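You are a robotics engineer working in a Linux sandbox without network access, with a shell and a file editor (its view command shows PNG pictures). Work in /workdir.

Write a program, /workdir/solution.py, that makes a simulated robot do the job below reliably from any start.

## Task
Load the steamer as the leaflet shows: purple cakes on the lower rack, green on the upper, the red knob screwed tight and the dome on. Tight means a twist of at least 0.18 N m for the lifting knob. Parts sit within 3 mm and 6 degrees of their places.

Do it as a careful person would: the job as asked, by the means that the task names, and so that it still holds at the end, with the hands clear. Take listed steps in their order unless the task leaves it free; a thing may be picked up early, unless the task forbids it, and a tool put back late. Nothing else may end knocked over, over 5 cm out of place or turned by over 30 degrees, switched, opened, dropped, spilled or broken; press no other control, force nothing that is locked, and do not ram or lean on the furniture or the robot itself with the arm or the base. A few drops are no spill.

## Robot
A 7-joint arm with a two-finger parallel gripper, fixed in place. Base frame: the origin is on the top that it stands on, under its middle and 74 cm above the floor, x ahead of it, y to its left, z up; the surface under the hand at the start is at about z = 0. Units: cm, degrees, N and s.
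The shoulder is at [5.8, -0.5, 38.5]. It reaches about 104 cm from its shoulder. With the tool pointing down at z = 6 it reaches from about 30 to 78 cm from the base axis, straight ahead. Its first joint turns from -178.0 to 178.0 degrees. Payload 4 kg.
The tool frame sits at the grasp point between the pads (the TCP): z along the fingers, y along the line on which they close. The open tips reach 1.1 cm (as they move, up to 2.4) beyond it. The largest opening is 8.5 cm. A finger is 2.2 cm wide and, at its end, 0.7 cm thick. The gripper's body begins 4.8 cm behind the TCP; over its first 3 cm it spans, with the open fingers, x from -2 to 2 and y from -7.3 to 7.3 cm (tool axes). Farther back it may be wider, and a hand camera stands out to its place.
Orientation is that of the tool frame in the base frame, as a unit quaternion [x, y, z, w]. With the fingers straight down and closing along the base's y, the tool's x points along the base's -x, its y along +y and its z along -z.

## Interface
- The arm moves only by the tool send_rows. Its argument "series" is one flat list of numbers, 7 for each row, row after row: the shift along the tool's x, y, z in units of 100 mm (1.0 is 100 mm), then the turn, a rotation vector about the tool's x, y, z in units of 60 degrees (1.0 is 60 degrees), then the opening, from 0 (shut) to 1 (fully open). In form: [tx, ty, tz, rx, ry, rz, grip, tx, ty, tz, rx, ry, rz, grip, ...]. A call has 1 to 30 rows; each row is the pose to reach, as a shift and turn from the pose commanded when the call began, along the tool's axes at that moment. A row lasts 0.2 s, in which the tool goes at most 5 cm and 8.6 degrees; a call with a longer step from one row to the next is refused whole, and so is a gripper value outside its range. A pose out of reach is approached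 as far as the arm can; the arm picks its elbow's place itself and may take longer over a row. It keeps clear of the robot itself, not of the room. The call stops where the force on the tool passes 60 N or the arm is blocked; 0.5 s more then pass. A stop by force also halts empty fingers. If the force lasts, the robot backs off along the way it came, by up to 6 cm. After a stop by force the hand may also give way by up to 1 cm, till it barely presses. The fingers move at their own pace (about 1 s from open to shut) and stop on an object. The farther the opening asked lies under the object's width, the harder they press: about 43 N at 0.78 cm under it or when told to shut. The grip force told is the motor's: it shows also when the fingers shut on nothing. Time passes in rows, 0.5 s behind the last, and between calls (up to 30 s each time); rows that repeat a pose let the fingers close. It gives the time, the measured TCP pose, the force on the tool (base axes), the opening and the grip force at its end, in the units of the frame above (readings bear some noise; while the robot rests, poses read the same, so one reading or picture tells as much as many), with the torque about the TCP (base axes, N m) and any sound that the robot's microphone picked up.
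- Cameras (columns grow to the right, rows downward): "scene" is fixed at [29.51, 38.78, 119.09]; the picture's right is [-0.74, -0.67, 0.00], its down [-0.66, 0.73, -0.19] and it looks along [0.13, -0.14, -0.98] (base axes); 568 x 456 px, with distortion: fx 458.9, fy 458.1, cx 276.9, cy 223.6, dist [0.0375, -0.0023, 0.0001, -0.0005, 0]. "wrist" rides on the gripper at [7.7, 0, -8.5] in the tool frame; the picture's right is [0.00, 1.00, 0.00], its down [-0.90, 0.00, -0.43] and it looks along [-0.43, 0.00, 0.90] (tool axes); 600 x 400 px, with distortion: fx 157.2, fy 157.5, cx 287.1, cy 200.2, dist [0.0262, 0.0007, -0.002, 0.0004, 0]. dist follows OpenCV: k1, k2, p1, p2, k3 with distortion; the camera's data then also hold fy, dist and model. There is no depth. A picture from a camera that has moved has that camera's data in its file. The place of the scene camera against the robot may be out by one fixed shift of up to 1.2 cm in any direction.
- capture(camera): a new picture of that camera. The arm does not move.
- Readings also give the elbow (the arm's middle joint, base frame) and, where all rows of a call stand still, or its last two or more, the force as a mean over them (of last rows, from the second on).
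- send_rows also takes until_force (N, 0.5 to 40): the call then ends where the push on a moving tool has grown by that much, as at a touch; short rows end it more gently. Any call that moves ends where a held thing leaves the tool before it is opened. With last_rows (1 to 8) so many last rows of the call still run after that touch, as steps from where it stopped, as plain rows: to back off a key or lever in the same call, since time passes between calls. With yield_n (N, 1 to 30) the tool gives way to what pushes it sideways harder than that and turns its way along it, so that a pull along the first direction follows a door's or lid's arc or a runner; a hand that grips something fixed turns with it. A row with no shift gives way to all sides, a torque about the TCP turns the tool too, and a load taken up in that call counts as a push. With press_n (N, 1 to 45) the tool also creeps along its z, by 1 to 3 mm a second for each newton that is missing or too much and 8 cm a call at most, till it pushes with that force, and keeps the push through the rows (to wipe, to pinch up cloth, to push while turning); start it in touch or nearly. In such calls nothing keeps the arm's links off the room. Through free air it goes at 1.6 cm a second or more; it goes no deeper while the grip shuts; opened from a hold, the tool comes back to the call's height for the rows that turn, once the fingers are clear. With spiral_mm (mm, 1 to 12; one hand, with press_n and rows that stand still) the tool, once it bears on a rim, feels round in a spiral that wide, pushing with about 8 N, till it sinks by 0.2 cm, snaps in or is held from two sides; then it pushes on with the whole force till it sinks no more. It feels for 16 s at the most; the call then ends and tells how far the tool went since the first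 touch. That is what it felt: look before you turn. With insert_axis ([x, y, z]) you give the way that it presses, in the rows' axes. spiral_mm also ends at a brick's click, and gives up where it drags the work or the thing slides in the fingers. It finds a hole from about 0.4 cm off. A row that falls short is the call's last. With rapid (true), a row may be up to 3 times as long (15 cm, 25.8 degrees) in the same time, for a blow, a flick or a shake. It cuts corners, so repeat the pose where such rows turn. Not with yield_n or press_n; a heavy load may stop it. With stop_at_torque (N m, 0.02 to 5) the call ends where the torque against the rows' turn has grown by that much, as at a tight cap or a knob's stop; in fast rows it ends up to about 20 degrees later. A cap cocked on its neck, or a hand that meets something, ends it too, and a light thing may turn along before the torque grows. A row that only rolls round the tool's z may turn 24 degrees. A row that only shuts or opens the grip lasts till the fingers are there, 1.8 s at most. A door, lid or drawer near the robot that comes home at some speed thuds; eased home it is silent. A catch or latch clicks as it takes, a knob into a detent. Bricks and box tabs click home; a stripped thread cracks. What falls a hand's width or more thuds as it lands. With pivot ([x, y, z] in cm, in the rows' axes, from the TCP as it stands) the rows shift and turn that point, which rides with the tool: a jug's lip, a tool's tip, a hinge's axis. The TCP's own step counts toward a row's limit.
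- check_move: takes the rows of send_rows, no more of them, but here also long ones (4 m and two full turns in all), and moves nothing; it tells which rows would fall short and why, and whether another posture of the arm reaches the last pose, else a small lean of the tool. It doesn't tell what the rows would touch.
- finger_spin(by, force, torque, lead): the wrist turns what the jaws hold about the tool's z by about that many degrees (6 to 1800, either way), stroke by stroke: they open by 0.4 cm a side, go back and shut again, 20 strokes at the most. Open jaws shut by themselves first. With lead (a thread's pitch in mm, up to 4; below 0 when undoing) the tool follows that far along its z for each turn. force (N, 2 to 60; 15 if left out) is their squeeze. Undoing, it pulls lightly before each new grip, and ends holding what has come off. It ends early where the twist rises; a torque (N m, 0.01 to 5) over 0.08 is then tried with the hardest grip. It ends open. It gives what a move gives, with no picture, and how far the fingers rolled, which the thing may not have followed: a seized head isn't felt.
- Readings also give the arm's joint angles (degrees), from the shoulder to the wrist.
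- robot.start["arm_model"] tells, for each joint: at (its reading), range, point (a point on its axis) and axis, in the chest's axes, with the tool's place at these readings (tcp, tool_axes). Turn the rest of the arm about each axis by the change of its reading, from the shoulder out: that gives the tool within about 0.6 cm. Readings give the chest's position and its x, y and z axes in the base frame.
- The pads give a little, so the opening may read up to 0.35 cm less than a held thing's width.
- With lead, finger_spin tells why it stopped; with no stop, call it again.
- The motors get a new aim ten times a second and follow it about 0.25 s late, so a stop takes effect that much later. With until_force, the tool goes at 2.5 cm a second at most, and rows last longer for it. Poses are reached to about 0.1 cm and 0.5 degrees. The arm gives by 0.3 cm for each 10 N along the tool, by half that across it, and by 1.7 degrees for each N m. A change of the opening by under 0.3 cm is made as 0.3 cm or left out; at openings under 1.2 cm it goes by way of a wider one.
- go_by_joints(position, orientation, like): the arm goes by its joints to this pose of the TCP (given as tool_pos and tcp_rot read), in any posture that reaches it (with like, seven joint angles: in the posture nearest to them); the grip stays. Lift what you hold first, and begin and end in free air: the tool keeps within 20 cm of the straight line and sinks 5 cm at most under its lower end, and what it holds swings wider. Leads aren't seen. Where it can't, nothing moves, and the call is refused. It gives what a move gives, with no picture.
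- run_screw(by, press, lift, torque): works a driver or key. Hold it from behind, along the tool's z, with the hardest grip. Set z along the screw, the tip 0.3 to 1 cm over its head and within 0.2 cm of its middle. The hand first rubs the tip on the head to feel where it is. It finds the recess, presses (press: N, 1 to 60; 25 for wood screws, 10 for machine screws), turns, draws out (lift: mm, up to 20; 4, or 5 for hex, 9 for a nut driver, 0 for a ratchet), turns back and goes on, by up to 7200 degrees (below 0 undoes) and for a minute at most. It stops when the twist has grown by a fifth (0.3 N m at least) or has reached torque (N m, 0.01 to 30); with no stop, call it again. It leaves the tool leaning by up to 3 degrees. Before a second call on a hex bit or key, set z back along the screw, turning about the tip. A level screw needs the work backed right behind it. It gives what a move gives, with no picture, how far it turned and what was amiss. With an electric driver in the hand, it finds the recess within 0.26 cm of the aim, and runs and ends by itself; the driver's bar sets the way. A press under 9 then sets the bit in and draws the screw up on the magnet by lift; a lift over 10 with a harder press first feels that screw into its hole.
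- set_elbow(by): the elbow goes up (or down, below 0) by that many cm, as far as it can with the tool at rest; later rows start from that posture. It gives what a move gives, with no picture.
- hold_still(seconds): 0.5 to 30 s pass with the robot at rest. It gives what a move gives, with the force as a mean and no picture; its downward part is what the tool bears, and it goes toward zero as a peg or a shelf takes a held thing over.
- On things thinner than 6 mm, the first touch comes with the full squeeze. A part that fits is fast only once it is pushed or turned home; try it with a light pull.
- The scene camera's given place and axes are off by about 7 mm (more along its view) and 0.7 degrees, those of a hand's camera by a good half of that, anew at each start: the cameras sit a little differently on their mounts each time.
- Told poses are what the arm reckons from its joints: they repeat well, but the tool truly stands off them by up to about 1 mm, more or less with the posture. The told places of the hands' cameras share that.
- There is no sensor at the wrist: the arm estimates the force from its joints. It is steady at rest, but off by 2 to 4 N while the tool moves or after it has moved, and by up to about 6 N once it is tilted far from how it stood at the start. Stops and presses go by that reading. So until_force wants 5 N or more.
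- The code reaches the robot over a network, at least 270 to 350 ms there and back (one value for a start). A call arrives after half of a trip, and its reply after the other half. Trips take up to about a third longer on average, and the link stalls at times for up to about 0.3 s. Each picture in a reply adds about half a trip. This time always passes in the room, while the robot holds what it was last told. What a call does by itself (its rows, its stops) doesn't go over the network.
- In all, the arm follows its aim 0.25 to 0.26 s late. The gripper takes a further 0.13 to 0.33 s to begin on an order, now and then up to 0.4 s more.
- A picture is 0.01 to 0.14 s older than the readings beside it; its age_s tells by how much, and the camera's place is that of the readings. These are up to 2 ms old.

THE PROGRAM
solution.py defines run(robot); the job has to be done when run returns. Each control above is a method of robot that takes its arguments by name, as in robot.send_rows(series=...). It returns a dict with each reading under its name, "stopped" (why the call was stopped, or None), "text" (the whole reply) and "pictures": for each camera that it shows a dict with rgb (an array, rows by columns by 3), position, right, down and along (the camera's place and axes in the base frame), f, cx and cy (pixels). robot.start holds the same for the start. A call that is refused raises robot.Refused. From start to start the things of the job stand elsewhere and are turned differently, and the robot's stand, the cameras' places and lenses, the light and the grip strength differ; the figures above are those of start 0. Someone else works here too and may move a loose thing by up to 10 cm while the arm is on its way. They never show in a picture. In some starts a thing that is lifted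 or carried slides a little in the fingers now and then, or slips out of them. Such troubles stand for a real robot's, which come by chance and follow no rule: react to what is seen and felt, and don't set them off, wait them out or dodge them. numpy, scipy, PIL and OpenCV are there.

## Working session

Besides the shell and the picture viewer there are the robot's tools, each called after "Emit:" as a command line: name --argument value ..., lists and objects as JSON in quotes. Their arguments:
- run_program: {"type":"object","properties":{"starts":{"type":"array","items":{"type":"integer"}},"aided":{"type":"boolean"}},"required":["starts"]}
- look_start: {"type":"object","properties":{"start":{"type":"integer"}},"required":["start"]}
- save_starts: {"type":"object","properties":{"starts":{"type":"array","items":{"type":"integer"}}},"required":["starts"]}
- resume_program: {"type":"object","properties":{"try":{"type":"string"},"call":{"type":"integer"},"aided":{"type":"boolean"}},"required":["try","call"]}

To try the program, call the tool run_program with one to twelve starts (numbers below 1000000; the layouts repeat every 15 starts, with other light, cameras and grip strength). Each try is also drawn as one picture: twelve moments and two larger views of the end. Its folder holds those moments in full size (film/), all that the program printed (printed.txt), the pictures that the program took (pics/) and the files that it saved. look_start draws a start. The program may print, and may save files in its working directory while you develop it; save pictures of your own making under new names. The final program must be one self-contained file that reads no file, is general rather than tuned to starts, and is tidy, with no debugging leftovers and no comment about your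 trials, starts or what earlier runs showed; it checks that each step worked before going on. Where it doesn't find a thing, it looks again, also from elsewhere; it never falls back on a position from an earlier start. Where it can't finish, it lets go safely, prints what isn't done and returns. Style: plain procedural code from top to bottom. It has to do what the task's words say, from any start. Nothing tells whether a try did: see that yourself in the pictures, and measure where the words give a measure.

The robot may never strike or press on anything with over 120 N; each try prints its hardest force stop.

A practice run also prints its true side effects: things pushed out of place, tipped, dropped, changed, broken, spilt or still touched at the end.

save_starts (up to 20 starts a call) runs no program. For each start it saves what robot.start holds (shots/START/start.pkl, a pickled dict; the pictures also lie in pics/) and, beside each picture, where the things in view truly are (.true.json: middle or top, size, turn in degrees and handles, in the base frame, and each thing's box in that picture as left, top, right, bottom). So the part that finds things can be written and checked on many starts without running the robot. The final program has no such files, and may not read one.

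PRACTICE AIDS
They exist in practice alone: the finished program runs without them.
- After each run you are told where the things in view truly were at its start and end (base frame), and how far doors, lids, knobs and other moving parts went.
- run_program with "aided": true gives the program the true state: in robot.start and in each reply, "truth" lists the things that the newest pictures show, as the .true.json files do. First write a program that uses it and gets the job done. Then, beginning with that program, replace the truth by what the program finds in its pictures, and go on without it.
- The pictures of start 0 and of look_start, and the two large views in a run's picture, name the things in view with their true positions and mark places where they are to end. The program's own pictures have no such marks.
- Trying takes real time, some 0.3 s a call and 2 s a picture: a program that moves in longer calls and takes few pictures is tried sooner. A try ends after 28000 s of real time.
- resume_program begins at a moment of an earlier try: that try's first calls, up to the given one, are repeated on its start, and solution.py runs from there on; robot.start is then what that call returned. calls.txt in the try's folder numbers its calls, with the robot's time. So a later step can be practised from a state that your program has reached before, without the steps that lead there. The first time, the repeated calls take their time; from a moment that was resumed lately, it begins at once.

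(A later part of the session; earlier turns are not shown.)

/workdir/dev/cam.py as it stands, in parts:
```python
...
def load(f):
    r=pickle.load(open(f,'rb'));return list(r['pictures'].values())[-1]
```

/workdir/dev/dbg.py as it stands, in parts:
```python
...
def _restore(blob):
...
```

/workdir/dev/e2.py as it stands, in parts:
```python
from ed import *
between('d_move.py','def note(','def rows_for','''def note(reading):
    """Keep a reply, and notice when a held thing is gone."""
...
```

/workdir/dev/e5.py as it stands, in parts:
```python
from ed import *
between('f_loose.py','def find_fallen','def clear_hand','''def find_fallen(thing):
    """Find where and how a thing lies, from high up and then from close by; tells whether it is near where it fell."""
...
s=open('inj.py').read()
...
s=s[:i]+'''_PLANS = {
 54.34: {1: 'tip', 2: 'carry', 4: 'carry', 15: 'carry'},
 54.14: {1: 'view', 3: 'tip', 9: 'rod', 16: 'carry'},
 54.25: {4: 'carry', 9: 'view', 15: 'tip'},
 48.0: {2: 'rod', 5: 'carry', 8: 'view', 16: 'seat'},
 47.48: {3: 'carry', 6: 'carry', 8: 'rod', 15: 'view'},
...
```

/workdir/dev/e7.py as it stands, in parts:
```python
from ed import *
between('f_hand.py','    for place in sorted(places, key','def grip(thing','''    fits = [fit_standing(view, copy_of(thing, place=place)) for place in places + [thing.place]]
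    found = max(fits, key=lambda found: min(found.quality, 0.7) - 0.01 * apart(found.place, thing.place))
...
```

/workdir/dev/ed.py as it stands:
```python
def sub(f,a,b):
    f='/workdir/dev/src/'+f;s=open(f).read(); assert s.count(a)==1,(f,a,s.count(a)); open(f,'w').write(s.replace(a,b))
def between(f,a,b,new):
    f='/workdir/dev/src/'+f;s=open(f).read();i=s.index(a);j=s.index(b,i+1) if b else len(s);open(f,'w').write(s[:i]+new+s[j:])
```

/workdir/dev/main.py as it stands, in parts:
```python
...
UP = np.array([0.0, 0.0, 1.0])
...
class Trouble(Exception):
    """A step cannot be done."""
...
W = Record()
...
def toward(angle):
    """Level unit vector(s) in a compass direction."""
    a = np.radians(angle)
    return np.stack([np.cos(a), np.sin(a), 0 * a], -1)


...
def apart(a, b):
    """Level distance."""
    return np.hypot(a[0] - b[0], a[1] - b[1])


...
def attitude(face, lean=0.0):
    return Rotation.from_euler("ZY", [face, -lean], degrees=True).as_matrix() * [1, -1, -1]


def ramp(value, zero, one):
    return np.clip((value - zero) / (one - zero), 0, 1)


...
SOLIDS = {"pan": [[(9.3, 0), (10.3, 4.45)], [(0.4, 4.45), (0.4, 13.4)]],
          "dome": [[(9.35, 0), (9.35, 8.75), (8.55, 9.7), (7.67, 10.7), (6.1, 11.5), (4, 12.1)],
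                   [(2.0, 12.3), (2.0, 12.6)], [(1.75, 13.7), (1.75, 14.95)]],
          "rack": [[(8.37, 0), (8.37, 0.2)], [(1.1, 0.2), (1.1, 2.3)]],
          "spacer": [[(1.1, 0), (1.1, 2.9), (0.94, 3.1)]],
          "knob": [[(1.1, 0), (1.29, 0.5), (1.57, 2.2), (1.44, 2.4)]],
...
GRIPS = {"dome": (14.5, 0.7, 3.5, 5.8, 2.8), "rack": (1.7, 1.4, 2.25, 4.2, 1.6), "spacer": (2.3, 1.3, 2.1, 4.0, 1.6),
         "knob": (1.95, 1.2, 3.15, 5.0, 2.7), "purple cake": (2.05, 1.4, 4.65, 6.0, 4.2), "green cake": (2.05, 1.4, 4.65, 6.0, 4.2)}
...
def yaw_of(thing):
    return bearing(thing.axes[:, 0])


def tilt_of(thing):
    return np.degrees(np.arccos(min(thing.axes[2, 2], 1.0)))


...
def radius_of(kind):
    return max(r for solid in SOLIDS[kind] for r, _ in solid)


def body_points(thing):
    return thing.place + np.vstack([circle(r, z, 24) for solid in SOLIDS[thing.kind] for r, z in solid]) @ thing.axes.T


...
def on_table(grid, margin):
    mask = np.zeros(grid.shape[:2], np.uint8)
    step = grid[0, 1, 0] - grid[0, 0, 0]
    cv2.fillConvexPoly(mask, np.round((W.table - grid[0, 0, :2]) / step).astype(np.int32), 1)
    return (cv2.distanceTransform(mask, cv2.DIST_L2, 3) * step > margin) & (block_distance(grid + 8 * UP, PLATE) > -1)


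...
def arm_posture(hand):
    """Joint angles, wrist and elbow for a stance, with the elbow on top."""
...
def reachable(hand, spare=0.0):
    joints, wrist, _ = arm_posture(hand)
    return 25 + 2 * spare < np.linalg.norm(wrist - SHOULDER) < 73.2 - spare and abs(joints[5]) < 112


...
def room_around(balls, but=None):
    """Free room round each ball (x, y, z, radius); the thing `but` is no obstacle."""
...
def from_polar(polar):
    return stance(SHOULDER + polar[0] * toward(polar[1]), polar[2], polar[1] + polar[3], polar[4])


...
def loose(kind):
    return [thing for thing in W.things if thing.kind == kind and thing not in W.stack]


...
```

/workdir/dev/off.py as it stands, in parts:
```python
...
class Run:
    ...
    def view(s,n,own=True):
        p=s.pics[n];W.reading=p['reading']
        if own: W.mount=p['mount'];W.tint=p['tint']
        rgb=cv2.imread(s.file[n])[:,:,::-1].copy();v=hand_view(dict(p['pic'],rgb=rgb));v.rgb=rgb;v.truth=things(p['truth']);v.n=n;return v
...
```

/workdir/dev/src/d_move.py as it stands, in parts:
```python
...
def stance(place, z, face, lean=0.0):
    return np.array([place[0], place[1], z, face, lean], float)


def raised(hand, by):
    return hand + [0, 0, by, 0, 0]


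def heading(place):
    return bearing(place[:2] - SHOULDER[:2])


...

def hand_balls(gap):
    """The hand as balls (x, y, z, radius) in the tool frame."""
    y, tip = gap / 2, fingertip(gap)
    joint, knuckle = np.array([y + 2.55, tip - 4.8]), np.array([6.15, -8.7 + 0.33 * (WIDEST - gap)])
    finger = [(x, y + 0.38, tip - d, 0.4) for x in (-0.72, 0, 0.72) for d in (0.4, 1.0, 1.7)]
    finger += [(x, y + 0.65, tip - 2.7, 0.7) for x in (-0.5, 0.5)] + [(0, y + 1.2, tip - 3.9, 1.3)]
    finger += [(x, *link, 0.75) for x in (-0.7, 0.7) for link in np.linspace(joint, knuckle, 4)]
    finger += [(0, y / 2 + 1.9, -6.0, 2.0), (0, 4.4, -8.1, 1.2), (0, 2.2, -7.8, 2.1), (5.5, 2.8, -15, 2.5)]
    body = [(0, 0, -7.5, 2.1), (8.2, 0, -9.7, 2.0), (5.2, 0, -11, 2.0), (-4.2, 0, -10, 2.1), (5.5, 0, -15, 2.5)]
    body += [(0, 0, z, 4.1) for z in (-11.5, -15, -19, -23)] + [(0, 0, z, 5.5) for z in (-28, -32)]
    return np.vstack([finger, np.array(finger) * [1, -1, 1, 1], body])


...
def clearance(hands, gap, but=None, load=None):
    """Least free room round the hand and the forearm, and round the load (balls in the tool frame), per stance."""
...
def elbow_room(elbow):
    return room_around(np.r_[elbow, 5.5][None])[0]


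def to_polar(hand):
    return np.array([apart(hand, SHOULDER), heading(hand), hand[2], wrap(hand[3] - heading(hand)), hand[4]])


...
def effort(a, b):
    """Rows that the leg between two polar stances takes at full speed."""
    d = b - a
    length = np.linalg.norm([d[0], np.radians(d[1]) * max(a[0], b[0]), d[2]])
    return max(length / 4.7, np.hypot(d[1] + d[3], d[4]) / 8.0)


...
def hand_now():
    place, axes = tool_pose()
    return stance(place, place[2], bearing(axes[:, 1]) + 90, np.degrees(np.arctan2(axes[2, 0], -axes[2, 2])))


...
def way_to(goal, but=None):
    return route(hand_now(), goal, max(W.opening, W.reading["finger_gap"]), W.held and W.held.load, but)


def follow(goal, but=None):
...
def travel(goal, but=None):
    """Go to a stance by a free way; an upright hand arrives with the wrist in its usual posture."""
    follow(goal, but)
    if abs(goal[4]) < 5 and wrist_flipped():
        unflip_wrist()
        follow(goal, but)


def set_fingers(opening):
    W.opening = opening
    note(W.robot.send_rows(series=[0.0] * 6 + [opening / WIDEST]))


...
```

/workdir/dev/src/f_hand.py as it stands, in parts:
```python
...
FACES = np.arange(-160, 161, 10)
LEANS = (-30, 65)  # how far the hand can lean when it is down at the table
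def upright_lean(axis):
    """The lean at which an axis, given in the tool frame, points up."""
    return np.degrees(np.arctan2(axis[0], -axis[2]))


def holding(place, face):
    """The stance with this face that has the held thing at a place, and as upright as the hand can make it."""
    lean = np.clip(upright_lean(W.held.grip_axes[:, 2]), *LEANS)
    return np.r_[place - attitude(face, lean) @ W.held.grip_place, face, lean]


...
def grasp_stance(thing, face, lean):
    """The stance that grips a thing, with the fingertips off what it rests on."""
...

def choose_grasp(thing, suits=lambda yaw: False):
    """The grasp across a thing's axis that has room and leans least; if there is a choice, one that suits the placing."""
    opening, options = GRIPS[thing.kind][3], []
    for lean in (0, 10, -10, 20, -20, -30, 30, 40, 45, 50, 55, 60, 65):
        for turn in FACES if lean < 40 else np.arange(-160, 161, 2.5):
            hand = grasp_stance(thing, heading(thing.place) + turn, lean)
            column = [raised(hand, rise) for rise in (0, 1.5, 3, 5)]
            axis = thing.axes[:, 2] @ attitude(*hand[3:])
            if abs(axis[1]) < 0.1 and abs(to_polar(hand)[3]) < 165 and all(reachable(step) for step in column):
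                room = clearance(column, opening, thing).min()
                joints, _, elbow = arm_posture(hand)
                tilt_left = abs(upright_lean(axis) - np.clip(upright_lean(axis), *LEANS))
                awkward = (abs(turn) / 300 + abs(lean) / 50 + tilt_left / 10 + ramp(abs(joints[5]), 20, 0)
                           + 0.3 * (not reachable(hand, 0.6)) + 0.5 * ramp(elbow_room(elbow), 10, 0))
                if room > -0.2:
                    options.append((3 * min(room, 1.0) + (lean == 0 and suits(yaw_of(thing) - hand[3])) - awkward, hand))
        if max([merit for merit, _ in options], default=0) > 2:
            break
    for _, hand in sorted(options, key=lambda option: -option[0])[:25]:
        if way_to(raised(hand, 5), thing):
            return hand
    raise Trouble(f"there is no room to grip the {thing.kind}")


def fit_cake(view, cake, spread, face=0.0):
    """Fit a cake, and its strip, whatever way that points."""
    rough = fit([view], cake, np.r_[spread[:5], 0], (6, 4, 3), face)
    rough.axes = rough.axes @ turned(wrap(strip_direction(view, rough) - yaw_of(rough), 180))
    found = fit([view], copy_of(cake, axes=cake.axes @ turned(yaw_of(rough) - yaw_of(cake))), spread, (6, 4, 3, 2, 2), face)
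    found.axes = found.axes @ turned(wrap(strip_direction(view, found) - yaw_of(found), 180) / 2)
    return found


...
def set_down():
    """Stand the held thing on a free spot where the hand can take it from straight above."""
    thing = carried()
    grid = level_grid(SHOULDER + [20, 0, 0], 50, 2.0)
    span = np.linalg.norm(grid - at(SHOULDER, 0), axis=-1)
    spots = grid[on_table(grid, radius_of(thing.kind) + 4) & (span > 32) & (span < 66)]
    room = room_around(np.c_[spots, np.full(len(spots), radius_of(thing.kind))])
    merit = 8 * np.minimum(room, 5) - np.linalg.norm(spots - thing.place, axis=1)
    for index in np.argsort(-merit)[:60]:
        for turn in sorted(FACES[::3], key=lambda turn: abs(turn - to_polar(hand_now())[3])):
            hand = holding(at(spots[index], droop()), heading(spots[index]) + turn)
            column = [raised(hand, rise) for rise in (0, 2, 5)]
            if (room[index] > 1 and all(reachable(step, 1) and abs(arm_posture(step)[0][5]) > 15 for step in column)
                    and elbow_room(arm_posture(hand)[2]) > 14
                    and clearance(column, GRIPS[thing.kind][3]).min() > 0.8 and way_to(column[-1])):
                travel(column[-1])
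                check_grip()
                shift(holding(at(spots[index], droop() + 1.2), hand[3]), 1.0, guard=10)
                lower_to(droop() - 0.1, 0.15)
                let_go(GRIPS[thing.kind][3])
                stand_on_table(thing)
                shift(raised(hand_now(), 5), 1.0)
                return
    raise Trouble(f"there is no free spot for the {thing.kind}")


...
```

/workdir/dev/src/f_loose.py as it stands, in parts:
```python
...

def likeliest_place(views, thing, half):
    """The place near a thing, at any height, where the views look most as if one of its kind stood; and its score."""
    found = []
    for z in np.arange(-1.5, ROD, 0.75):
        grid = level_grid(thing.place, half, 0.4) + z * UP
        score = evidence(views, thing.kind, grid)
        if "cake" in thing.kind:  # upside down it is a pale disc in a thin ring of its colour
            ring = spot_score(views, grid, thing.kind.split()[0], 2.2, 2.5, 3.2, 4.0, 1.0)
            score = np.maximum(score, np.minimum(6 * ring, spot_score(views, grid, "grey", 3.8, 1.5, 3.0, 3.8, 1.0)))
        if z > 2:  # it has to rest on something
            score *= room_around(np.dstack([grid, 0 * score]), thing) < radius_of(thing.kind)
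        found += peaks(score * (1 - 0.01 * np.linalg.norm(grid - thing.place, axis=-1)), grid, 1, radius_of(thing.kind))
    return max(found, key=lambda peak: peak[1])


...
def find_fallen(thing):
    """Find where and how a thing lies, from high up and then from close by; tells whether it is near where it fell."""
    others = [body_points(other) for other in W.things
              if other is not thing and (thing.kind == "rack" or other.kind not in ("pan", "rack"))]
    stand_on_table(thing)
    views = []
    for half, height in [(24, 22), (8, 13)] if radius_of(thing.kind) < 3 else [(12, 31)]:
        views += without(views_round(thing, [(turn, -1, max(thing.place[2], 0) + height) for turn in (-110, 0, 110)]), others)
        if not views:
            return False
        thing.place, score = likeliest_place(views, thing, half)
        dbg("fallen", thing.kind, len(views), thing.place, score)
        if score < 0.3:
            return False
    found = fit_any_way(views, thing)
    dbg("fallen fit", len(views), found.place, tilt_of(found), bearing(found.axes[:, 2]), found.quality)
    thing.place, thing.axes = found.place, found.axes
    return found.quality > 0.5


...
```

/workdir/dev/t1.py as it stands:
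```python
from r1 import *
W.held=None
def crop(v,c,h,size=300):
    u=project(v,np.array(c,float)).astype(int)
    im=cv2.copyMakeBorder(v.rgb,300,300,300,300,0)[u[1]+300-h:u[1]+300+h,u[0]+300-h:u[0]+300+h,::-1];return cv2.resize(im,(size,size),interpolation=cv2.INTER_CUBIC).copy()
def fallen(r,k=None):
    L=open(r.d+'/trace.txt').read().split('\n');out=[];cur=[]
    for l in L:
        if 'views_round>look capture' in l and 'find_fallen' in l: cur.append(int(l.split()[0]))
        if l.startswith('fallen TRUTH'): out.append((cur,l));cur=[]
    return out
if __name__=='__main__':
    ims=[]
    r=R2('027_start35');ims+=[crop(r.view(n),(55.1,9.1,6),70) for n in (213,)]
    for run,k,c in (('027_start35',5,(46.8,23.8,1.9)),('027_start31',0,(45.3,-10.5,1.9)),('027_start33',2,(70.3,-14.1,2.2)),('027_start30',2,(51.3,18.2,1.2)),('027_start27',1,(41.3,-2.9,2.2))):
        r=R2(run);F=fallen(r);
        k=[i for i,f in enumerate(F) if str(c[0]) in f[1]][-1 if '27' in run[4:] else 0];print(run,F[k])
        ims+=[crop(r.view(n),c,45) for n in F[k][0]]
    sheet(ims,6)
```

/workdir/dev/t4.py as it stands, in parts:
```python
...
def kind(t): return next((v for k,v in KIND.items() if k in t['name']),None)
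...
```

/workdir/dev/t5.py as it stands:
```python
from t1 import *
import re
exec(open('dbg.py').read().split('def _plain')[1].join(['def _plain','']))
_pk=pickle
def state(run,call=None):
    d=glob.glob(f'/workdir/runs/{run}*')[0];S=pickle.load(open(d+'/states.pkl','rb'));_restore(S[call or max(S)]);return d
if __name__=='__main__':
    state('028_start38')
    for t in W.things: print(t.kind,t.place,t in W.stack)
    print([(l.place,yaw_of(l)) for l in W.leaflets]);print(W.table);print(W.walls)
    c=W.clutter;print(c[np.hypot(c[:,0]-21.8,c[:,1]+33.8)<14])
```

```bash
cd /workdir/dev; cat > u3.py <<'E'
from off import *
for z in (4,15,28):
  for lean in (-30,30,65):
    print('z',z,'lean',lean)
    for r in (34,42,50,58,66):
        out=[]
        for turn in range(0,181,20):
            h=from_polar([r,0,z,turn,lean]);j=arm_posture(h)[0]
            out.append('%4d%4d%5d'%tuple(j[4:]) if reachable(h) else ' '*13)
        print(r,'|'.join(out))
E
python3 u3.py; python3 - <<'E'
import glob,re
for f in sorted(glob.glob('/workdir/runs/02[0-8]*/trace.txt')):
    T=open(f).read()
    if 'INJECT' in T: continue
    out=[]
    for l in T.split('\n'):
        if 'pick>grip>set_f' in l:
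            m=re.search(r't\d+ \[(.*?)\] \[(.*?)\]',l);h=[float(x) for x in m.group(1).split()]
            if abs(h[4])>5: out.append((l.split()[1].split('>')[-5][:10],[round(x) for x in h],m.group(2).split()))
    if out: print(f.split('/')[3],out)
E
python3 -c "
import pickle;s=pickle.load(open('/workdir/runs/028_start38/log.pkl','rb'))['start'];print([j['range'] for j in s['arm_model']['joints']] if isinstance(s['arm_model'],dict) and 'joints' in s['arm_model'] else s['arm_model'])"
```

```text
z 4 lean -30
34    0  54    0|   8  52    6|  18  48   12|  29  42   15|  46  35   12|  73  30    0| -70 -32  160| -40 -44  150|             |             
42    0  67    0|   7  65    9|  16  60   17|  26  52   24|  39  43   26|  59  34   22| -87 -29 -172| -50 -33  171| -22 -42  169|   0 -46  180
50    0  82    0|   7  80   12|  15  73   22|  23  64   31|  34  52   37|  49  40   39|  74  30   32| -68 -26 -164| -30 -28 -177|   0 -30  180
58              |   8 106   16|  15  92   28|  22  78   39|  30  63   47|  41  48   53|  58  34   54|  87  23   45| -48 -17 -156|   0 -16  180
66              |             |             |             |  28  79   58|  35  59   65|  45  41   71|  61  26   74|  87  12   69|   0  -3 -179
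z 4 lean 30
34              |             |  40 -44   29|  70 -32   19| -73  30  179| -46  35  167| -29  42  164| -18  48  167|  -8  52  173|   0  54  180
42    0 -46    0|  22 -42   10|  50 -33    8|  87 -29   -7| -59  34  157| -39  43  153| -26  52  155| -16  60  162|  -7  65  170|   0  67  180
50    0 -30    0|  30 -28   -2|  68 -26  -15| -74  30  147| -49  40  140| -34  52  142| -23  64  148| -15  73  157|  -7  80  167|   0  82  180
58    0 -16    0|  48 -17  -23| -87  23  134| -58  34  125| -41  48  126| -30  63  132| -22  78  140| -15  92  151|  -8 106  163|             
66    0  -3    0| -87  12  110| -61  26  105| -45  41  108| -35  59  114| -28  79  121|             |             |             |             
z 4 lean 65
34              |             |  77 -67   43| -78  59 -160| -57  64 -178| -41  73  171| -29  84  167| -19  94  168| -10 102  173|   0 104  180
42              |  45 -98   36|  70 -71   28| -82  63 -172| -59  69  170| -44  81  161| -32  96  158| -23 110  160|             |             
50    0-104    0|  37 -89   20|  67 -69   13| -83  65  174| -61  74  159| -46  90  150| -38 111  144|             |             |             
58    0 -86    0|  33 -77    9|  66 -65    0| -83  65  161| -61  79  146| -50 102  133|             |             |             |             
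66    0 -70    0|  33 -65    0|  68 -59  -13| -80  66  147| -61  85  129|             |             |             |             |             
z 15 lean -30
34    0  66    0|   7  64    8|  15  60   16|  24  54   23|  35  46   27|  51  37   27|  76  30   18|             |             |             
42    0  77    0|   7  75   10|  15  70   21|  23  63   29|  32  53   36|  45  43   40|  65  32   37| -81 -25 -154| -38 -24 -171|   0 -25  180
50    0  91    0|   7  89   13|  14  82   25|  22  73   36|  30  61   44|  40  49   51|  55  36   54|  79  24   50| -58 -16 -147|   0 -13  180
58              |             |  15  99   31|  22  86   42|  28  71   52|  36  56   61|  46  41   68|  60  26   73|  83  13   73|   0  -2 -179
66              |             |             |             |  27  86   62|  32  66   71|  39  48   81|  45  32   92|  47  17  111|   0   7  179
z 15 lean 30
34              |             |             | -76  30  161| -51  37  152| -35  46  152| -24  54  156| -15  60  163|  -7  64  171|   0  66  180
42    0 -25    0|  38 -24   -8|  81 -25  -25| -65  32  142| -45  43  139| -32  53  143| -23  63  150| -15  70  158|  -7  75  169|   0  77  180
50    0 -13    0|  58 -16  -32| -79  24  129| -55  36  125| -40  49  128| -30  61  135| -22  73  143| -14  82  154|  -7  89  166|   0  91  180
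58    0  -2    0| -83  13  106| -60  26  106| -46  41  111| -36  56  118| -28  71  127| -22  86  137| -15  99  148|             |             
66    0   7    0| -47  17   68| -45  32   87| -39  48   98| -32  66  108| -27  86  117|             |             |             |             
z 15 lean 65
34              |             |             | -74  61 -169| -54  68  174| -40  79  166| -29  90  164| -20  99  166| -10 106  172|   0 108  180
42              |             |  73 -69   19| -78  65  178| -57  73  164| -43  86  157| -33  99  156|             |             |             
50              |  37 -82   15|  70 -66    5| -80  66  166| -59  77  153| -46  93  147|             |             |             |             
58    0 -77    0|  35 -70    4|  69 -62   -7| -80  66  154| -60  81  141| -50 102  133|             |             |             |             
66    0 -62    0|  35 -58   -4|  72 -57  -20| -78  67  141| -61  86  127|             |             |             |             |             
z 28 lean -30
34    0  84    0|   6  83   11|  13  79   21|  20  73   31|  27  65   41|  35  56   50|  43  46   59|  53  34   71|  60  19   89|             
42    0  93    0|   7  92   13|  14  87   25|  21  79   36|  27  70   47|  34  59   57|  42  46   67|  50  33   80|  53  18  100|   0   7  179
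50    0 106    0|   7 104   15|  14  97   29|  21  87   41|  27  76   53|  33  63   64|  39  49   76|  44  35   90|  42  20  114|   0  11  179
58              |             |             |  22 100   48|  27  85   60|  31  69   71|  36  54   84|  38  39  100|  32  25  126|   0  17  179
66              |             |             |             |  28 101   70|  30  79   79|  32  61   92|  32  45  109|  24  31  135|   0  25  179
z 28 lean 30
34              | -60  19   90| -53  34  108| -43  46  120| -35  56  129| -27  65  138| -20  73  148| -13  79  158|  -6  83  168|   0  84  180
42    0   7    0| -53  18   79| -50  33   99| -42  46  112| -34  59  122| -27  70  132| -21  79  143| -14  87  154|  -7  92  166|   0  93  180
50    0  11    0| -42  20   65| -44  35   89| -39  49  103| -33  63  115| -27  76  126| -21  87  138| -14  97  150|  -7 104  164|   0 106  180
58    0  17    0| -32  25   53| -38  39   79| -36  54   95| -31  69  108| -27  85  119| -22 100  131|             |             |             
66    0  25    0| -24  31   44| -32  45   70| -32  61   87| -30  79  100| -28 101  109|             |             |             |             
z 28 lean 65
34              |             |             | -65  69  169| -50  78  160| -39  89  157| -30 100  158| -21 110  162|             |             
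42              |             |  83 -64   -4| -71  69  160| -55  81  152| -43  94  149| -34 108  149|             |             |             
50              |  42 -64    0|  79 -61  -15| -74  69  150| -58  83  142| -47 100  139|             |             |             |             
58    0 -56    0|  41 -54   -9|  78 -57  -25| -75  69  140| -59  86  132| -52 107  125|             |             |             |             
66    0 -44    0|  43 -46  -18|  81 -54  -37| -74  69  129| -61  90  119|             |             |             |             |             
021_start15 [('load_cake', [82, 41, 3, 49, 30], ['21', '90', '-20', '16', '6', '47', '29']), ('load_cake', [21, 4, 3, 155, 30], ['-16', '60', '-15', '133', '11', '17', '150']), ('load_cake', [86, 27, 3, 19, 30], ['21', '81', '8', '37', '-12', '32', '6']), ('load_cake', [96, 19, 3, -16, 55], ['23', '98', '16', '15', '42', '33', '-76'])]
021_start16 [('load_space', [19, -21, 4, 199, 10], ['-39', '50', '12', '141', '3', '-6', '-116']), ('load_rack', [66, -44, 3, -36, 10], ['-39', '77', '-7', '41', '8', '53', '-3']), ('load_cake', [13, -23, 4, 186, 10], ['-57', '52', '7', '142', '-23', '-10', '-89']), ('load_cake', [83, -33, 3, -23, 20], ['-24', '89', '-6', '13', '7', '58', '-1']), ('load_cake', [81, -44, 3, -31, 30], ['-32', '87', '-5', '22', '6', '41', '-1']), ('load_cake', [82, -44, 3, -30, 30], ['-29', '88', '9', '20', '-11', '42', '3'])]
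021_start17 [('load_cake', [23, 3, 3, 9, -20], ['12', '54', '4', '138', '-19', '9', '20']), ('load_cake', [26, -14, 3, 257, 40], ['41', '75', '37', '140', '32', '-7', '-156']), ('load_cake', [16, -5, 3, 191, 40], ['11', '64', '16', '132', '-14', '26', '-152']), ('load_cake', [63, 50, 4, 41, 10], ['50', '82', '37', '32', '139', '-63', '-168'])]
021_start18 [('load_rack', [77, 29, 3, 22, 10], ['25', '83', '13', '25', '-14', '63', '4']), ('load_cake', [73, 58, 3, 31, 39], ['45', '85', '4', '35', '14', '23', '-26']), ('load_cake', [30, -4, 3, 250, 10], ['12', '52', '12', '142', '0', '-10', '-114']), ('load_cake', [81, 46, 3, 22, 40], ['41', '85', '25', '38', '-24', '21', '-6']), ('load_cake', [89, 41, 3, 19, 45], ['31', '91', '17', '24', '-10', '22', '-12']), ('load_cake', [25, -13, 3, 267, -10], ['-59', '54', '-20', '140', '-56', '-11', '8'])]
021_start19 [('load_cake', [23, -10, 3, -30, -20], ['-28', '53', '3', '133', '-10', '14', '11']), ('load_cake', [30, 5, 3, 113, 10], ['-6', '52', '-10', '140', '10', '-8', '103']), ('load_cake', [18, 5, 3, 127, 40], ['-40', '68', '-18', '137', '2', '13', '153']), ('load_cake', [79, 8, 3, 6, 10], ['8', '75', '7', '45', '-8', '50', '4']), ('screw_knob', [24, 16, 4, -59, 10], ['64', '52', '14', '142', '11', '-10', '-125'])]
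021_start20 [('load_cake', [26, 2, 3, 6, -20], ['1', '54', '-6', '133', '19', '15', '-19']), ('load_cake', [78, 36, 3, 26, 20], ['28', '80', '5', '34', '-6', '45', '2']), ('load_cake', [68, 41, 3, 33, 10], ['29', '77', '-13', '42', '16', '52', '-7']), ('load_cake', [101, 15, 2, 3, 54], ['11', '104', '15', '1', '1', '22', '-19'])]
021_start21 [('load_cake', [27, -12, 3, 260, -10], ['-60', '55', '-25', '140', '-61', '-14', '4']), ('load_cake', [70, -42, 3, -33, 10], ['-34', '80', '-1', '33', '2', '57', '0']), ('load_cake', [69, -49, 3, -38, 19], ['-38', '80', '2', '35', '-3', '45', '1'])]
021_start22 [('load_cake', [26, 11, 3, -31, -10], ['12', '52', '-9', '140', '4', '-6', '-53']), ('load_cake', [19, 0, 3, 248, 40], ['55', '66', '18', '135', '-2', '17', '-153']), ('load_space', [29, 8, 4, 19, -10], ['17', '49', '-2', '135', '12', '6', '-12']), ('load_cake', [85, 11, 3, 8, 20], ['8', '78', '-3', '39', '4', '43', '-2']), ('load_cake', [78, 23, 3, 18, 10], ['17', '79', '-4', '34', '4', '56', '-1'])]
021_start23 [('load_cake', [19, -14, 3, -46, -20], ['-44', '53', '3', '134', '-10', '12', '10']), ('load_rack', [23, 8, 3, 24, -20], ['23', '54', '-1', '134', '6', '12', '-6'])]
021_start24 [('load_rack', [77, 15, 3, 12, 10], ['17', '74', '13', '47', '-17', '50', '8']), ('load_space', [23, 13, 4, -65, 20], ['76', '55', '22', '142', '27', '-3', '-153']), ('load_cake', [26, -9, 3, -64, -10], ['-39', '52', '-9', '141', '-25', '-4', '-6']), ('load_cake', [87, 26, 3, 18, 30], ['17', '82', '-2', '35', '3', '33', '-2']), ('load_cake', [75, 38, 3, 29, 10], ['29', '90', '-2', '8', '2', '72', '0'])]
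021_start25 [('load_rack', [66, -41, 3, -34, 10], ['-30', '75', '13', '46', '-15', '50', '7']), ('load_cake', [80, -27, 3, -20, 20], ['-22', '76', '-4', '44', '6', '39', '-3']), ('load_space', [79, -15, 4, -12, 10], ['-14', '76', '-6', '42', '7', '52', '-3']), ('load_cake', [81, -37, 3, -26, 30], ['-27', '79', '-2', '42', '3', '29', '-2']), ('load_cake', [3, -23, 3, 193, -10], ['-120', '53', '-14', '141', '-24', '-8', '-34']), ('load_cake', [84, -14, 3, -10, 20], ['-6', '78', '15', '40', '-20', '44', '8'])]
021_start26 [('load_cake', [25, 1, 3, 5, -20], ['2', '53', '-2', '134', '7', '13', '-7']), ('load_cake', [66, 44, 3, 37, 10], ['34', '77', '-8', '40', '9', '53', '-3']), ('load_cake', [94, 6, 3, -36, 55], ['17', '100', '-4', '9', '-116', '-50', '94'])]
023_start26 [('load_cake', [25, 1, 3, 5, -20], ['2', '53', '-3', '134', '10', '13', '-10']), ('load_cake', [66, 45, 3, 37, 10], ['38', '77', '3', '40', '-4', '53', '2']), ('load_cake', [94, 6, 3, -36, 55], ['16', '101', '-14', '9', '-106', '-51', '94'])]
023_start27 [('load_cake', [25, -3, 3, -10, -20], ['-6', '53', '6', '134', '-19', '13', '20']), ('load_cake', [75, 28, 3, 22, 10], ['21', '77', '-1', '40', '2', '53', '0']), ('load_cake', [16, -6, 3, 180, 45], ['2', '67', '17', '126', '-14', '34', '-154']), ('load_cake', [87, 12, 3, 8, 20], ['8', '82', '0', '30', '0', '48', '0'])]
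023_start28 [('load_cake', [26, -5, 3, -14, -20], ['-11', '53', '5', '131', '-12', '16', '13']), ('load_cake', [18, -13, 3, -48, -20], ['-44', '54', '6', '137', '-26', '11', '27']), ('load_cake', [81, 25, 3, 18, 20], ['14', '78', '-12', '42', '16', '42', '-8']), ('load_cake', [90, 17, 3, 12, 30], ['9', '84', '-11', '31', '14', '36', '-5'])]
023_start29 [('load_cake', [29, 0, 3, -59, -10], ['-20', '53', '-14', '141', '-29', '-8', '-19']), ('load_cake', [66, 45, 3, 37, 10], ['34', '78', '-7', '37', '8', '55', '-3']), ('load_cake', [23, -14, 3, -89, -10], ['-58', '53', '-12', '141', '-33', '-7', '-6']), ('load_cake', [78, 26, 3, 20, 10], ['19', '81', '-4', '31', '5', '58', '-1'])]
023_start30 [('load_cake', [82, 40, 3, 71, 55], ['13', '95', '-4', '22', '-61', '48', '97']), ('load_cake', [21, 5, 3, 236, 30], ['49', '59', '15', '134', '-11', '18', '-149']), ('load_cake', [86, 27, 3, 19, 30], ['18', '81', '-1', '37', '1', '32', '0']), ('load_cake', [96, 19, 3, -18, 55], ['22', '103', '15', '2', '39', '41', '-71'])]
023_start31 [('load_space', [19, -22, 4, 200, 10], ['-38', '52', '14', '140', '14', '-7', '-128']), ('load_rack', [66, -44, 3, -36, 10], ['-40', '78', '-12', '40', '14', '53', '-6']), ('load_cake', [12, -23, 3, 26, 10], ['-93', '52', '-8', '141', '17', '-9', '98']), ('load_cake', [83, -32, 3, -23, 20], ['-21', '90', '21', '12', '-22', '60', '3']), ('load_cake', [81, -44, 3, -30, 30], ['-30', '86', '6', '24', '-8', '39', '3']), ('load_cake', [82, -52, 3, -44, 45], ['-29', '90', '12', '26', '5', '21', '-25'])]
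023_start32 [('load_cake', [23, 3, 3, 9, -20], ['8', '54', '-1', '138', '6', '8', '-6']), ('load_cake', [26, -14, 3, 257, 40], ['42', '75', '37', '140', '37', '-7', '-161']), ('load_cake', [16, -5, 3, 192, 40], ['11', '64', '15', '132', '-13', '25', '-153']), ('load_cake', [74, 32, 3, 25, 10], ['25', '79', '2', '36', '-2', '56', '1']), ('load_cake', [63, 50, 3, 42, 10], ['41', '81', '-2', '30', '1', '59', '0'])]
023_start33 [('load_rack', [77, 29, 3, 22, 10], ['25', '83', '14', '25', '-15', '62', '4']), ('load_cake', [73, 58, 3, 31, 39], ['44', '85', '3', '35', '15', '23', '-27']), ('load_cake', [30, -4, 3, 250, 10], ['7', '52', '6', '142', '-27', '-10', '-86']), ('load_cake', [81, 46, 3, 21, 40], ['39', '85', '18', '37', '-11', '21', '-14']), ('load_cake', [89, 40, 3, 21, 45], ['30', '90', '12', '25', '-6', '20', '-8']), ('load_cake', [25, -13, 3, 267, -10], ['-61', '55', '-23', '141', '-59', '-13', '11'])]
023_start34 [('load_cake', [23, -10, 3, -30, -20], ['-22', '54', '12', '133', '-34', '17', '35']), ('load_cake', [30, 6, 3, -87, 10], ['31', '52', '9', '141', '-16', '-9', '-96']), ('load_cake', [18, 5, 3, 129, 40], ['-39', '68', '-18', '136', '3', '14', '152']), ('load_cake', [79, 8, 3, 6, 10], ['10', '75', '12', '45', '-14', '52', '6']), ('screw_knob', [24, 16, 3, -59, 10], ['64', '53', '15', '142', '15', '-10', '-128'])]
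023_start35 [('load_cake', [25, 2, 3, 6, -20], ['6', '53', '0', '133', '0', '13', '1']), ('load_cake', [78, 36, 3, 26, 20], ['26', '81', '-3', '34', '4', '46', '-1']), ('load_cake', [68, 40, 3, 33, 10], ['32', '76', '-4', '43', '4', '52', '-2']), ('load_cake', [102, 14, 3, 4, 55], ['11', '103', '21', '2', '-7', '20', '-17'])]
023_start37 [('load_cake', [26, 12, 3, -81, 10], ['49', '52', '12', '142', '7', '-8', '-130']), ('load_cake', [19, 0, 3, 250, 40], ['58', '67', '19', '136', '-4', '16', '-151']), ('load_cake', [85, 11, 3, 8, 20], ['7', '79', '-6', '38', '8', '43', '-3']), ('load_cake', [78, 23, 3, 18, 10], ['15', '80', '-12', '34', '14', '57', '-5'])]
026_start27 [('take', [16, -6, 3, 180, 45], ['2', '67', '17', '126', '-15', '34', '-154'])]
027_start21 [('take', [13, -17, 3, -68, -20], ['-62', '53', '8', '135', '-26', '14', '27']), ('take', [27, -12, 3, 39, -10], ['-5', '53', '18', '142', '40', '-10', '18']), ('take', [70, -41, 4, -33, 10], ['-34', '80', '-3', '33', '3', '57', '-1']), ('take', [69, -49, 3, -38, 20], ['-40', '80', '-8', '35', '10', '45', '-4'])]
027_start28 [('take', [26, -5, 3, -14, -20], ['-9', '53', '7', '131', '-20', '17', '20']), ('take', [18, -13, 3, -48, -20], ['-46', '54', '4', '137', '-18', '10', '18']), ('take', [81, 25, 3, 18, 20], ['15', '78', '-10', '42', '14', '41', '-6']), ('take', [90, 17, 3, 12, 30], ['10', '84', '-9', '32', '12', '35', '-5'])]
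027_start29 [('take', [29, 0, 3, -59, -10], ['-21', '53', '-15', '141', '-32', '-8', '-16']), ('take', [66, 45, 3, 36, 10], ['35', '79', '-6', '36', '7', '56', '-2']), ('take', [23, -14, 4, 11, -10], ['-22', '52', '10', '142', '14', '-6', '26']), ('take', [78, 26, 3, 20, 10], ['19', '81', '-4', '30', '4', '59', '-1'])]
027_start32 [('take', [23, 3, 3, 9, -20], ['12', '54', '5', '138', '-26', '9', '27']), ('take', [26, -14, 3, 258, 40], ['41', '75', '36', '140', '26', '-6', '-149']), ('take', [16, -5, 3, -8, -30], ['-14', '59', '2', '139', '10', '12', '-3']), ('take', [74, 31, 3, 24, 10], ['22', '79', '-8', '35', '9', '56', '-3']), ('take', [63, 50, 3, 42, 10], ['41', '81', '-2', '30', '2', '59', '0'])]
028_start38 [('take', [19, -14, 3, -45, -20], ['-43', '53', '3', '134', '-12', '12', '12'])]
028_start39 [('take', [77, 15, 3, 12, 10], ['17', '75', '14', '47', '-18', '50', '9']), ('take', [24, 12, 4, 74, -10], ['51', '52', '11', '142', '35', '-6', '-4']), ('take', [26, -9, 3, 15, -10], ['-10', '52', '9', '142', '21', '-5', '10']), ('take', [87, 26, 3, 18, 30], ['16', '82', '-6', '35', '9', '33', '-4']), ('take', [75, 38, 3, 30, 10], ['28', '89', '-8', '11', '8', '70', '0'])]
028_start40 [('take', [66, -41, 3, -34, 10], ['-29', '75', '17', '46', '-20', '51', '9']), ('take', [80, -27, 3, -20, 20], ['-18', '76', '7', '45', '-10', '40', '5']), ('take', [79, -15, 4, -12, 10], ['-10', '76', '6', '41', '-7', '53', '2']), ('take', [81, -37, 3, -26, 30], ['-24', '80', '8', '41', '-13', '30', '6']), ('take', [3, -23, 3, 193, -10], ['-122', '54', '-17', '141', '-36', '-10', '-21']), ('take', [84, -14, 3, -11, 20], ['-10', '78', '2', '41', '-3', '42', '1'])]
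028_start41 [('take', [25, 1, 3, 4, -20], ['4', '53', '0', '134', '1', '13', '-1']), ('take', [66, 44, 3, 36, 10], ['35', '76', '-4', '41', '5', '52', '-2']), ('take', [25, 14, 4, -24, -10], ['15', '53', '-14', '140', '-32', '-6', '-16']), ('take', [94, 6, 3, -37, 55], ['17', '101', '-6', '7', '-115', '-51', '94'])]
{'at': [-90.63, 28.34, 3.47, 96.33, -2.03, 55.38, -85.17], 'range': [[-175.0, 175.0], [-126.0, 126.0], [-175.0, 175.0], [2.0, 145.0], [-175.0, 175.0], [-117.0, 117.0], [-175.0, 175.0]], 'point': [[6.0, 0.0, -12.83], [5.46, 0.01, 0.0], [4.72, -9.97, 18.52], [5.24, -20.0, 37.02], [4.44, -37.14, 25.16], [3.72, -45.82, 19.14], [3.75, -45.83, 2.4]], 'axis': [[0.0, 0.0, 1.0], [0.9999, -0.0109, 0.0], [0.0052, 0.4747, -0.8801], [0.9975, -0.0642, -0.0287], [0.0692, 0.8201, 0.568], [0.9964, -0.0843, 0.0004], [-0.0004, 0.0002, 1.0]], 'slides': [False, False, False, False, False, False, False], 'tcp': [3.75, -45.83, -11.81], 'tool_axes': [[-1.0, 0.0001, -0.0004], [0.0001, 1.0, -0.0002], [0.0004, -0.0002, -1.0]]}
```

```bash
cd /workdir/dev; for s in 27 26 34 33; do echo "=== $s"; grep -E "^(INJECT|TROUBLE|fallen)" ../runs/028_start$s/trace.txt | cut -c1-110 | sed -E 's/([0-9]\.[0-9]{2})[0-9]+/\1/g' | head -${N:-42} | awk '!s[$0]++'; grep "^pan " ../runs/028_start$s/trace.txt | tail -1; done
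```

```text
=== 27
INJECT view spacer ersist>load_spacer>slide_on_rod>over_rod>travel>follow>sweep
TROUBLE the spacer slipped out of the fingers
fallen spacer 3 [41.24 -2.87  0.  ] 0.61
fallen spacer 6 [41.23 -2.91  0.  ] 0.63
fallen fit 6 [41.32 -2.71  0.64] 0.37 -109.12 0.87
fallen TRUTH spacer tube [41.3, -2.8, 2.2] tilt 0 yaw -152.0
TROUBLE there is no room to grip the spacer
fallen spacer 3 [41.3  -2.81 -0.75] 0.62
fallen spacer 6 [41.27 -2.85  0.  ] 0.62
fallen fit 6 [41.31 -2.7   0.61] 0.50 -122.17 0.88
fallen spacer 3 [41.32 -2.81 -0.75] 0.57
fallen spacer 6 [41.3  -2.83  0.  ] 0.61
fallen fit 6 [41.32 -2.71  0.63] 0.49 -148.24 0.88
fallen spacer 3 [41.29 -2.8  -0.75] 0.62
fallen spacer 6 [41.28 -2.85 -0.75] 0.62
fallen fit 6 [41.32 -2.7   0.62] 0.54 -159.26 0.88
fallen spacer 3 [41.35 -2.83 -1.5 ] 0.60
fallen spacer 6 [41.4  -2.83 -1.5 ] 0.62
fallen fit 6 [41.31 -2.7   0.65] 0.38 -162.41 0.88
fallen spacer 3 [41.24 -3.01  0.  ] 0.56
fallen spacer 6 [41.21 -2.98  0.  ] 0.62
fallen fit 6 [41.32 -2.72  0.63] 0.33 -129.18 0.87
pan 4 [48.8  -3.47  0.  ] -134.86849471822362 0.8113900796080833
=== 26
INJECT tip spacer oad_spacer>slide_on_rod>over_rod>inspect>travel>follow>sweep
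TROUBLE the spacer slipped out of the fingers
fallen spacer 3 [36.89 18.76  0.  ] 0.65
fallen spacer 6 [37.3  18.78 -0.75] 0.69
fallen fit 6 [37.88 20.56  0.94] 91.26 -118.32 0.95
fallen TRUTH spacer tube [37.2, 19.2, 1.0] tilt 90 yaw -28.0
fallen spacer 3 [37.95 16.02  0.  ] 0.88
fallen spacer 6 [37.94 16.04  0.75] 0.89
fallen fit 6 [37.98 16.12  0.06] 0.27 -25.47 0.97
fallen TRUTH spacer tube [38.1, 16.1, 1.6] tilt 180 yaw -81.0
INJECT carry rack >load_rack>slide_on_rod>over_rod>inspect>travel>follow>sweep
TROUBLE the rack slipped out of the fingers
fallen rack 3 [58.23  7.82  5.25] 0.37
fallen fit 3 [58.59  7.02  3.58] 31.01 61.21 0.13
fallen TRUTH steaming rack [56.9, -0.3, 5.7] tilt 1 yaw -137.0
TROUBLE there is no room to grip the rack
TROUBLE the rack does not go on the rod
TROUBLE the rack is not in its seat
pan 4 [48.33 -3.31  0.  ] -135.5347033796673 0.6550218340611353
=== 34
INJECT carry purple cake ersist>persist>persist>load_cake>inspect>travel>follow>sweep
TROUBLE the purple cake slipped out of the fingers
fallen purple cake 3 [37.26 10.18  0.  ] 0.71
fallen purple cake 6 [37.35 10.33  0.  ] 0.83
fallen fit 6 [37.45 10.41 -0.03] 0.98 -170.26 0.69
fallen TRUTH purple cake cup [37.4, 10.4, 1.9] tilt 0 yaw 59.0
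fallen purple cake 3 [32.05 15.12  0.  ] 0.65
fallen purple cake 6 [31.99 16.08  0.  ] 0.81
fallen fit 6 [31.98 16.13 -0.06] 0.57 -162.24 0.66
fallen TRUTH purple cake cup [32.0, 16.2, 1.9] tilt 0 yaw 55.0
INJECT carry green cake ersist>persist>persist>load_cake>inspect>travel>follow>sweep
TROUBLE the green cake slipped out of the fingers
fallen green cake 3 [ 68.27 -35.43   4.5 ] 0.41
fallen green cake 3 [ 73.51 -38.67  -1.5 ] 0.49
fallen fit 3 [ 69.87 -37.59   1.49] 50.63 -3.16 0.41
fallen TRUTH green cake cup [54.1, -1.8, 1.9] tilt 180 yaw -133.0
TROUBLE no green cake is to be seen
pan 4 [ 41.71 -10.62   0.  ] -134.49967308876026 0.8325935320228282
=== 33
INJECT carry purple cake ersist>persist>persist>load_cake>inspect>travel>follow>sweep
TROUBLE the purple cake slipped out of the fingers
fallen purple cake 3 [32.11 24.75  0.75] 0.64
fallen purple cake 6 [31.06 25.38  0.  ] 0.83
fallen fit 6 [30.93 25.42 -0.05] 0.52 32.31 0.74
fallen TRUTH purple cake cup [30.9, 25.4, 1.9] tilt 0 yaw -79.0
INJECT rod spacer sist>persist>persist>load_spacer>slide_on_rod>lower_to>shift
TROUBLE the spacer slipped out of the fingers
INJECT view knob sist>persist>persist>screw_knob>over_rod>travel>follow>sweep
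TROUBLE the knob slipped out of the fingers
fallen knob 3 [49.54 15.04  2.25] 0.88
fallen knob 6 [49.43 15.63  2.25] 0.93
fallen fit 6 [50.3  16.1   5.55] 87.09 -166.18 0.60
fallen TRUTH lifting knob [48.2, 17.9, 11.6] tilt 0 yaw 146.0
TROUBLE there is no room to grip the knob
fallen knob 3 [49.06 15.51  1.5 ] 0.90
fallen knob 6 [49.14 15.8   3.75] 0.90
fallen fit 6 [48.26 15.22  4.33] 28.14 47.27 0.55
fallen knob 3 [48.21 18.    9.75] 0.86
fallen knob 6 [48.19 17.99  9.75] 0.98
fallen fit 6 [48.3  17.87 10.22] 2.92 148.08 0.91
fallen knob 3 [40.02 24.06  0.  ] 0.98
fallen knob 6 [40.02 24.07  0.  ] 0.99
fallen fit 6 [40.   24.05 -0.23] 2.13 81.04 0.92
fallen TRUTH lifting knob [40.0, 24.0, 1.2] tilt 0 yaw 98.0
pan 4 [55.9  17.74  0.  ] -135.49329501167696 0.8141702921068987
```

```bash
cd /workdir/dev; cat > e8.py <<'E'
from ed import *
sub('d_move.py','''def hand_balls(gap):''','''def leans_well(hand):
    """Whether the hand can lean to a stance from upright, on the spot, with the wrist bent and well within its range."""
    steps = [stance(hand, hand[2], hand[3], lean) for lean in np.linspace(0, hand[4], 6)]
    twist, nod, roll = np.array([arm_posture(step)[0][4:] for step in steps]).T
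    return all(map(reachable, steps)) and abs(twist).max() < 80 and nod.min() > 20 and abs(roll).max() < 160


def hand_balls(gap):''')
sub('d_move.py','''    """Go to a stance by a free way; an upright hand arrives with the wrist in its usual posture."""
    follow(goal, but)
''','''    """Go to a stance by a free way; an upright hand arrives with the wrist in its usual posture.

    A steep lean is taken on and off on the spot, where the wrist allows it.
    """
    if effort(to_polar(hand_now()), to_polar(goal)) > 3:
        for end in (hand_now(), goal):
            upright = stance(end, max(end[2], 15), end[3])
            if end[4] > 35 and leans_well(end) and way_to(upright, but):
                follow(upright, but)
    follow(goal, but)
''')
between('f_hand.py','def choose_grasp(','def fit_cake','''def grasp_merit(thing, hand, suits):
    """How good a grasp is: roomy, easy for the arm, little leaned and fit for the placing. None if it will not do."""
    column = [raised(hand, rise) for rise in (0, 1.5, 3, 5)]
    axis, (turn, lean) = thing.axes[:, 2] @ attitude(*hand[3:]), to_polar(hand)[3:]
    if abs(axis[1]) > 0.1 or abs(turn) > 165 or not all(map(reachable, column)):
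        return None
    room = clearance(column, GRIPS[thing.kind][3], thing).min()
    if room < -0.2 or lean > 35 and tilt_of(thing) > 5 and not leans_well(hand):
        return None
    joints, _, elbow = arm_posture(hand)
    tilt_left = abs(upright_lean(axis) - np.clip(upright_lean(axis), *LEANS))
    awkward = (abs(turn) / 300 + abs(lean) / 50 + tilt_left / 10 + ramp(abs(joints[5]), 20, 0)
               + 0.3 * (not reachable(hand, 0.6)) + 0.5 * ramp(elbow_room(elbow), 10, 0))
    return 3 * min(room, 1.0) + (lean == 0 and suits(yaw_of(thing) - hand[3])) - awkward


def choose_grasp(thing, suits=lambda yaw: False):
    """The best grasp across a thing's axis that the hand can get to; off the pads' middle if there is no other."""
    for aside, leans in ((0, (0, 10, -10, 20, -20, -30, 30, 40, 45, 50, 55, 60, 65)), (0.6, [0]), (-0.6, [0])):
        options = []
        for lean in leans:
            for face in heading(thing.place) + (FACES if lean < 40 else np.arange(-160, 161, 2.5)):
                hand = grasp_stance(thing, face, lean) + np.r_[aside * toward(face), 0, 0]
                merit = grasp_merit(thing, hand, suits)
                if merit is not None:
                    options.append((merit, hand))
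            if max([merit for merit, _ in options], default=0) > 2:
                break
        for _, hand in sorted(options, key=lambda option: -option[0])[:25]:
            if way_to(raised(hand, 5), thing):
                return hand
    raise Trouble(f"there is no room to grip the {thing.kind}")


''')
sub('f_hand.py','''    spots = grid[on_table(grid, radius_of(thing.kind) + 4) & (span > 32) & (span < 66)]
''','''    steep = holding(UP, 0)[4] > 35
    spots = grid[on_table(grid, radius_of(thing.kind) + 4) & (span > (48 if steep else 32)) & (span < 66)]
''')
sub('f_hand.py','''                    and elbow_room(arm_posture(hand)[2]) > 14
''','''                    and elbow_room(arm_posture(hand)[2]) > 14 and (not steep or all(map(leans_well, column)))
''')
sub('f_loose.py','''    others = [body_points(other) for other in W.things
              if other is not thing and (thing.kind == "rack" or other.kind not in ("pan", "rack"))]
''','''    others = [body_points(other) for other in W.things if other is not thing and other.kind in MISTAKEN_FOR[thing.kind]]
''')
sub('f_loose.py','''def likeliest_place(''','''# The kinds that, or whose shadows, can be mistaken for each kind.
MISTAKEN_FOR = {"rack": list(SOLIDS), "dome": ["spacer"], "spacer": ["spacer", "dome", "knob", "purple cake", "green cake"],
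                "knob": [], "purple cake": ["purple cake", "dome"], "green cake": ["green cake", "dome"]}


def likeliest_place(''')
E
cp -r src src_028; python3 e8.py; ./mk.sh; cat > u4.py <<'E'
from t5 import *
from t5 import _restore
import sys,importlib.util
main.dbg=lambda *a:None
# case 27: grasp by the wall; case 33: knob on the rack
state('028_start27');r=R2('028_start27');n=max(r.pics);W.reading=r.pics[n]['reading'];W.held=None;W.opening=4
t=loose('spacer')[0];t.place=np.array([41.32,-2.71,.64]);print(choose_grasp(t))
d=glob.glob('/workdir/runs/028_start33')[0];S=pickle.load(open(d+'/states.pkl','rb'));r=R2('028_start33')
for ns,l in fallen(r)[1:]:
    _restore(S[max(k for k in S if k<ns[0])]);W.held=None;t=loose('knob')[0];t.place=np.array([49.,16,0])
    vs=[r.view(n) for n in ns[:3]];print(ns,l,likeliest_place(vs,t,24))
E
python3 u4.py
```

```text
1667 dev/main.py
undefined set() unused {'_restore'}Traceback (most recent call last):
  File "/workdir/dev/u4.py", line 7, in <module>
    t=loose('spacer')[0];t.place=np.array([41.32,-2.71,.64]);print(choose_grasp(t))
                                                                   ~~~~~~~~~~~~^^^
  File "/workdir/dev/main.py", line 988, in choose_grasp
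    raise Trouble(f"there is no room to grip the {thing.kind}")
main.Trouble: there is no room to grip the spacer
```

```bash
cd /workdir/dev; cat > u4.py <<'E'
from t5 import *
from t5 import _restore
import sys,importlib.util
main.dbg=lambda *a:None
state('028_start27');r=R2('028_start27');n=max(r.pics);W.reading=r.pics[n]['reading'];W.held=None;W.opening=4
t=min(loose('spacer'),key=lambda t:apart(t.place,W.stack[0].place));t.place=np.array([41.32,-2.71,.64]);print(W.stack[0].place)
for face in (175,-5,85):
  for aside in (0,.6,-.6):
    h=grasp_stance(t,face,0)+np.r_[aside*toward(face),0,0]
    b=hand_balls(4);P=np.c_[b[:,:3]@attitude(face).T+h[:3],b[:,3]];R=room_around(P,t);print(face,aside,h,R.min(),b[R.argmin()],reachable(h))
d=glob.glob('/workdir/runs/028_start33')[0];S=pickle.load(open(d+'/states.pkl','rb'));r=R2('028_start33')
for ns,l in fallen(r)[1:]:
    _restore(S[max(k for k in S if k<ns[0])]);W.held=None;t=loose('knob')[0];t.place=np.array([49.,16,0])
    vs=[r.view(n) for n in ns[:3]];print(ns,l,likeliest_place(vs,t,24))
E
python3 u4.py
```

```text
[48.8  -3.47  0.  ]
175 0 [ 41.32  -2.71   4.24 175.     0.  ] -0.10970456388612537 [ 0.5   2.65 -0.46  0.7 ] True
175 0.6 [ 40.72  -2.66   4.24 175.     0.  ] -0.5657746220712124 [0.72 2.38 1.84 0.4 ] True
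175 -0.6 [ 41.92  -2.76   4.24 175.     0.  ] 0.36547104594938595 [ -4.2   0.  -10.    2.1] True
-5 0 [41.32 -2.71  4.24 -5.    0.  ] -1.3864792386664138 [ 8.2  0.  -9.7  2. ] True
-5 0.6 [41.92 -2.76  4.24 -5.    0.  ] -0.9608633937413091 [ 8.2  0.  -9.7  2. ] True
-5 -0.6 [40.72 -2.66  4.24 -5.    0.  ] -1.459999999999999 [ 8.2  0.  -9.7  2. ] True
85 0 [41.32 -2.71  4.24 85.    0.  ] -0.8796999102384007 [ 0.   -2.38  1.84  0.4 ] True
85 0.6 [41.37 -2.11  4.24 85.    0.  ] -0.9029116776389562 [-0.72 -2.38  1.84  0.4 ] True
85 -0.6 [41.27 -3.31  4.24 85.    0.  ] -0.805007708089098 [ 0.72 -2.38  1.84  0.4 ] True
[608, 611, 616, 623, 627, 633] fallen TRUTH lifting knob [48.2, 17.9, 11.6] tilt 0 yaw 146.0 (array([48.2 , 17.97,  9.75]), 0.8824037478651952)
[644, 647, 653, 659, 662, 667] fallen TRUTH lifting knob [48.2, 17.9, 11.6] tilt 0 yaw 146.0 (array([48.19, 17.97,  9.75]), 0.8819800592318491)
[677, 680, 684, 691, 694, 698] fallen TRUTH lifting knob [48.2, 17.9, 11.6] tilt 0 yaw 146.0 (array([48.2 , 17.98,  9.75]), 0.8823493601949722)
[719, 722, 726, 732, 735, 741] fallen TRUTH lifting knob [40.0, 24.0, 1.2] tilt 0 yaw 98.0 (array([40.15, 24.02,  0.  ]), 0.8665508060070847)
```

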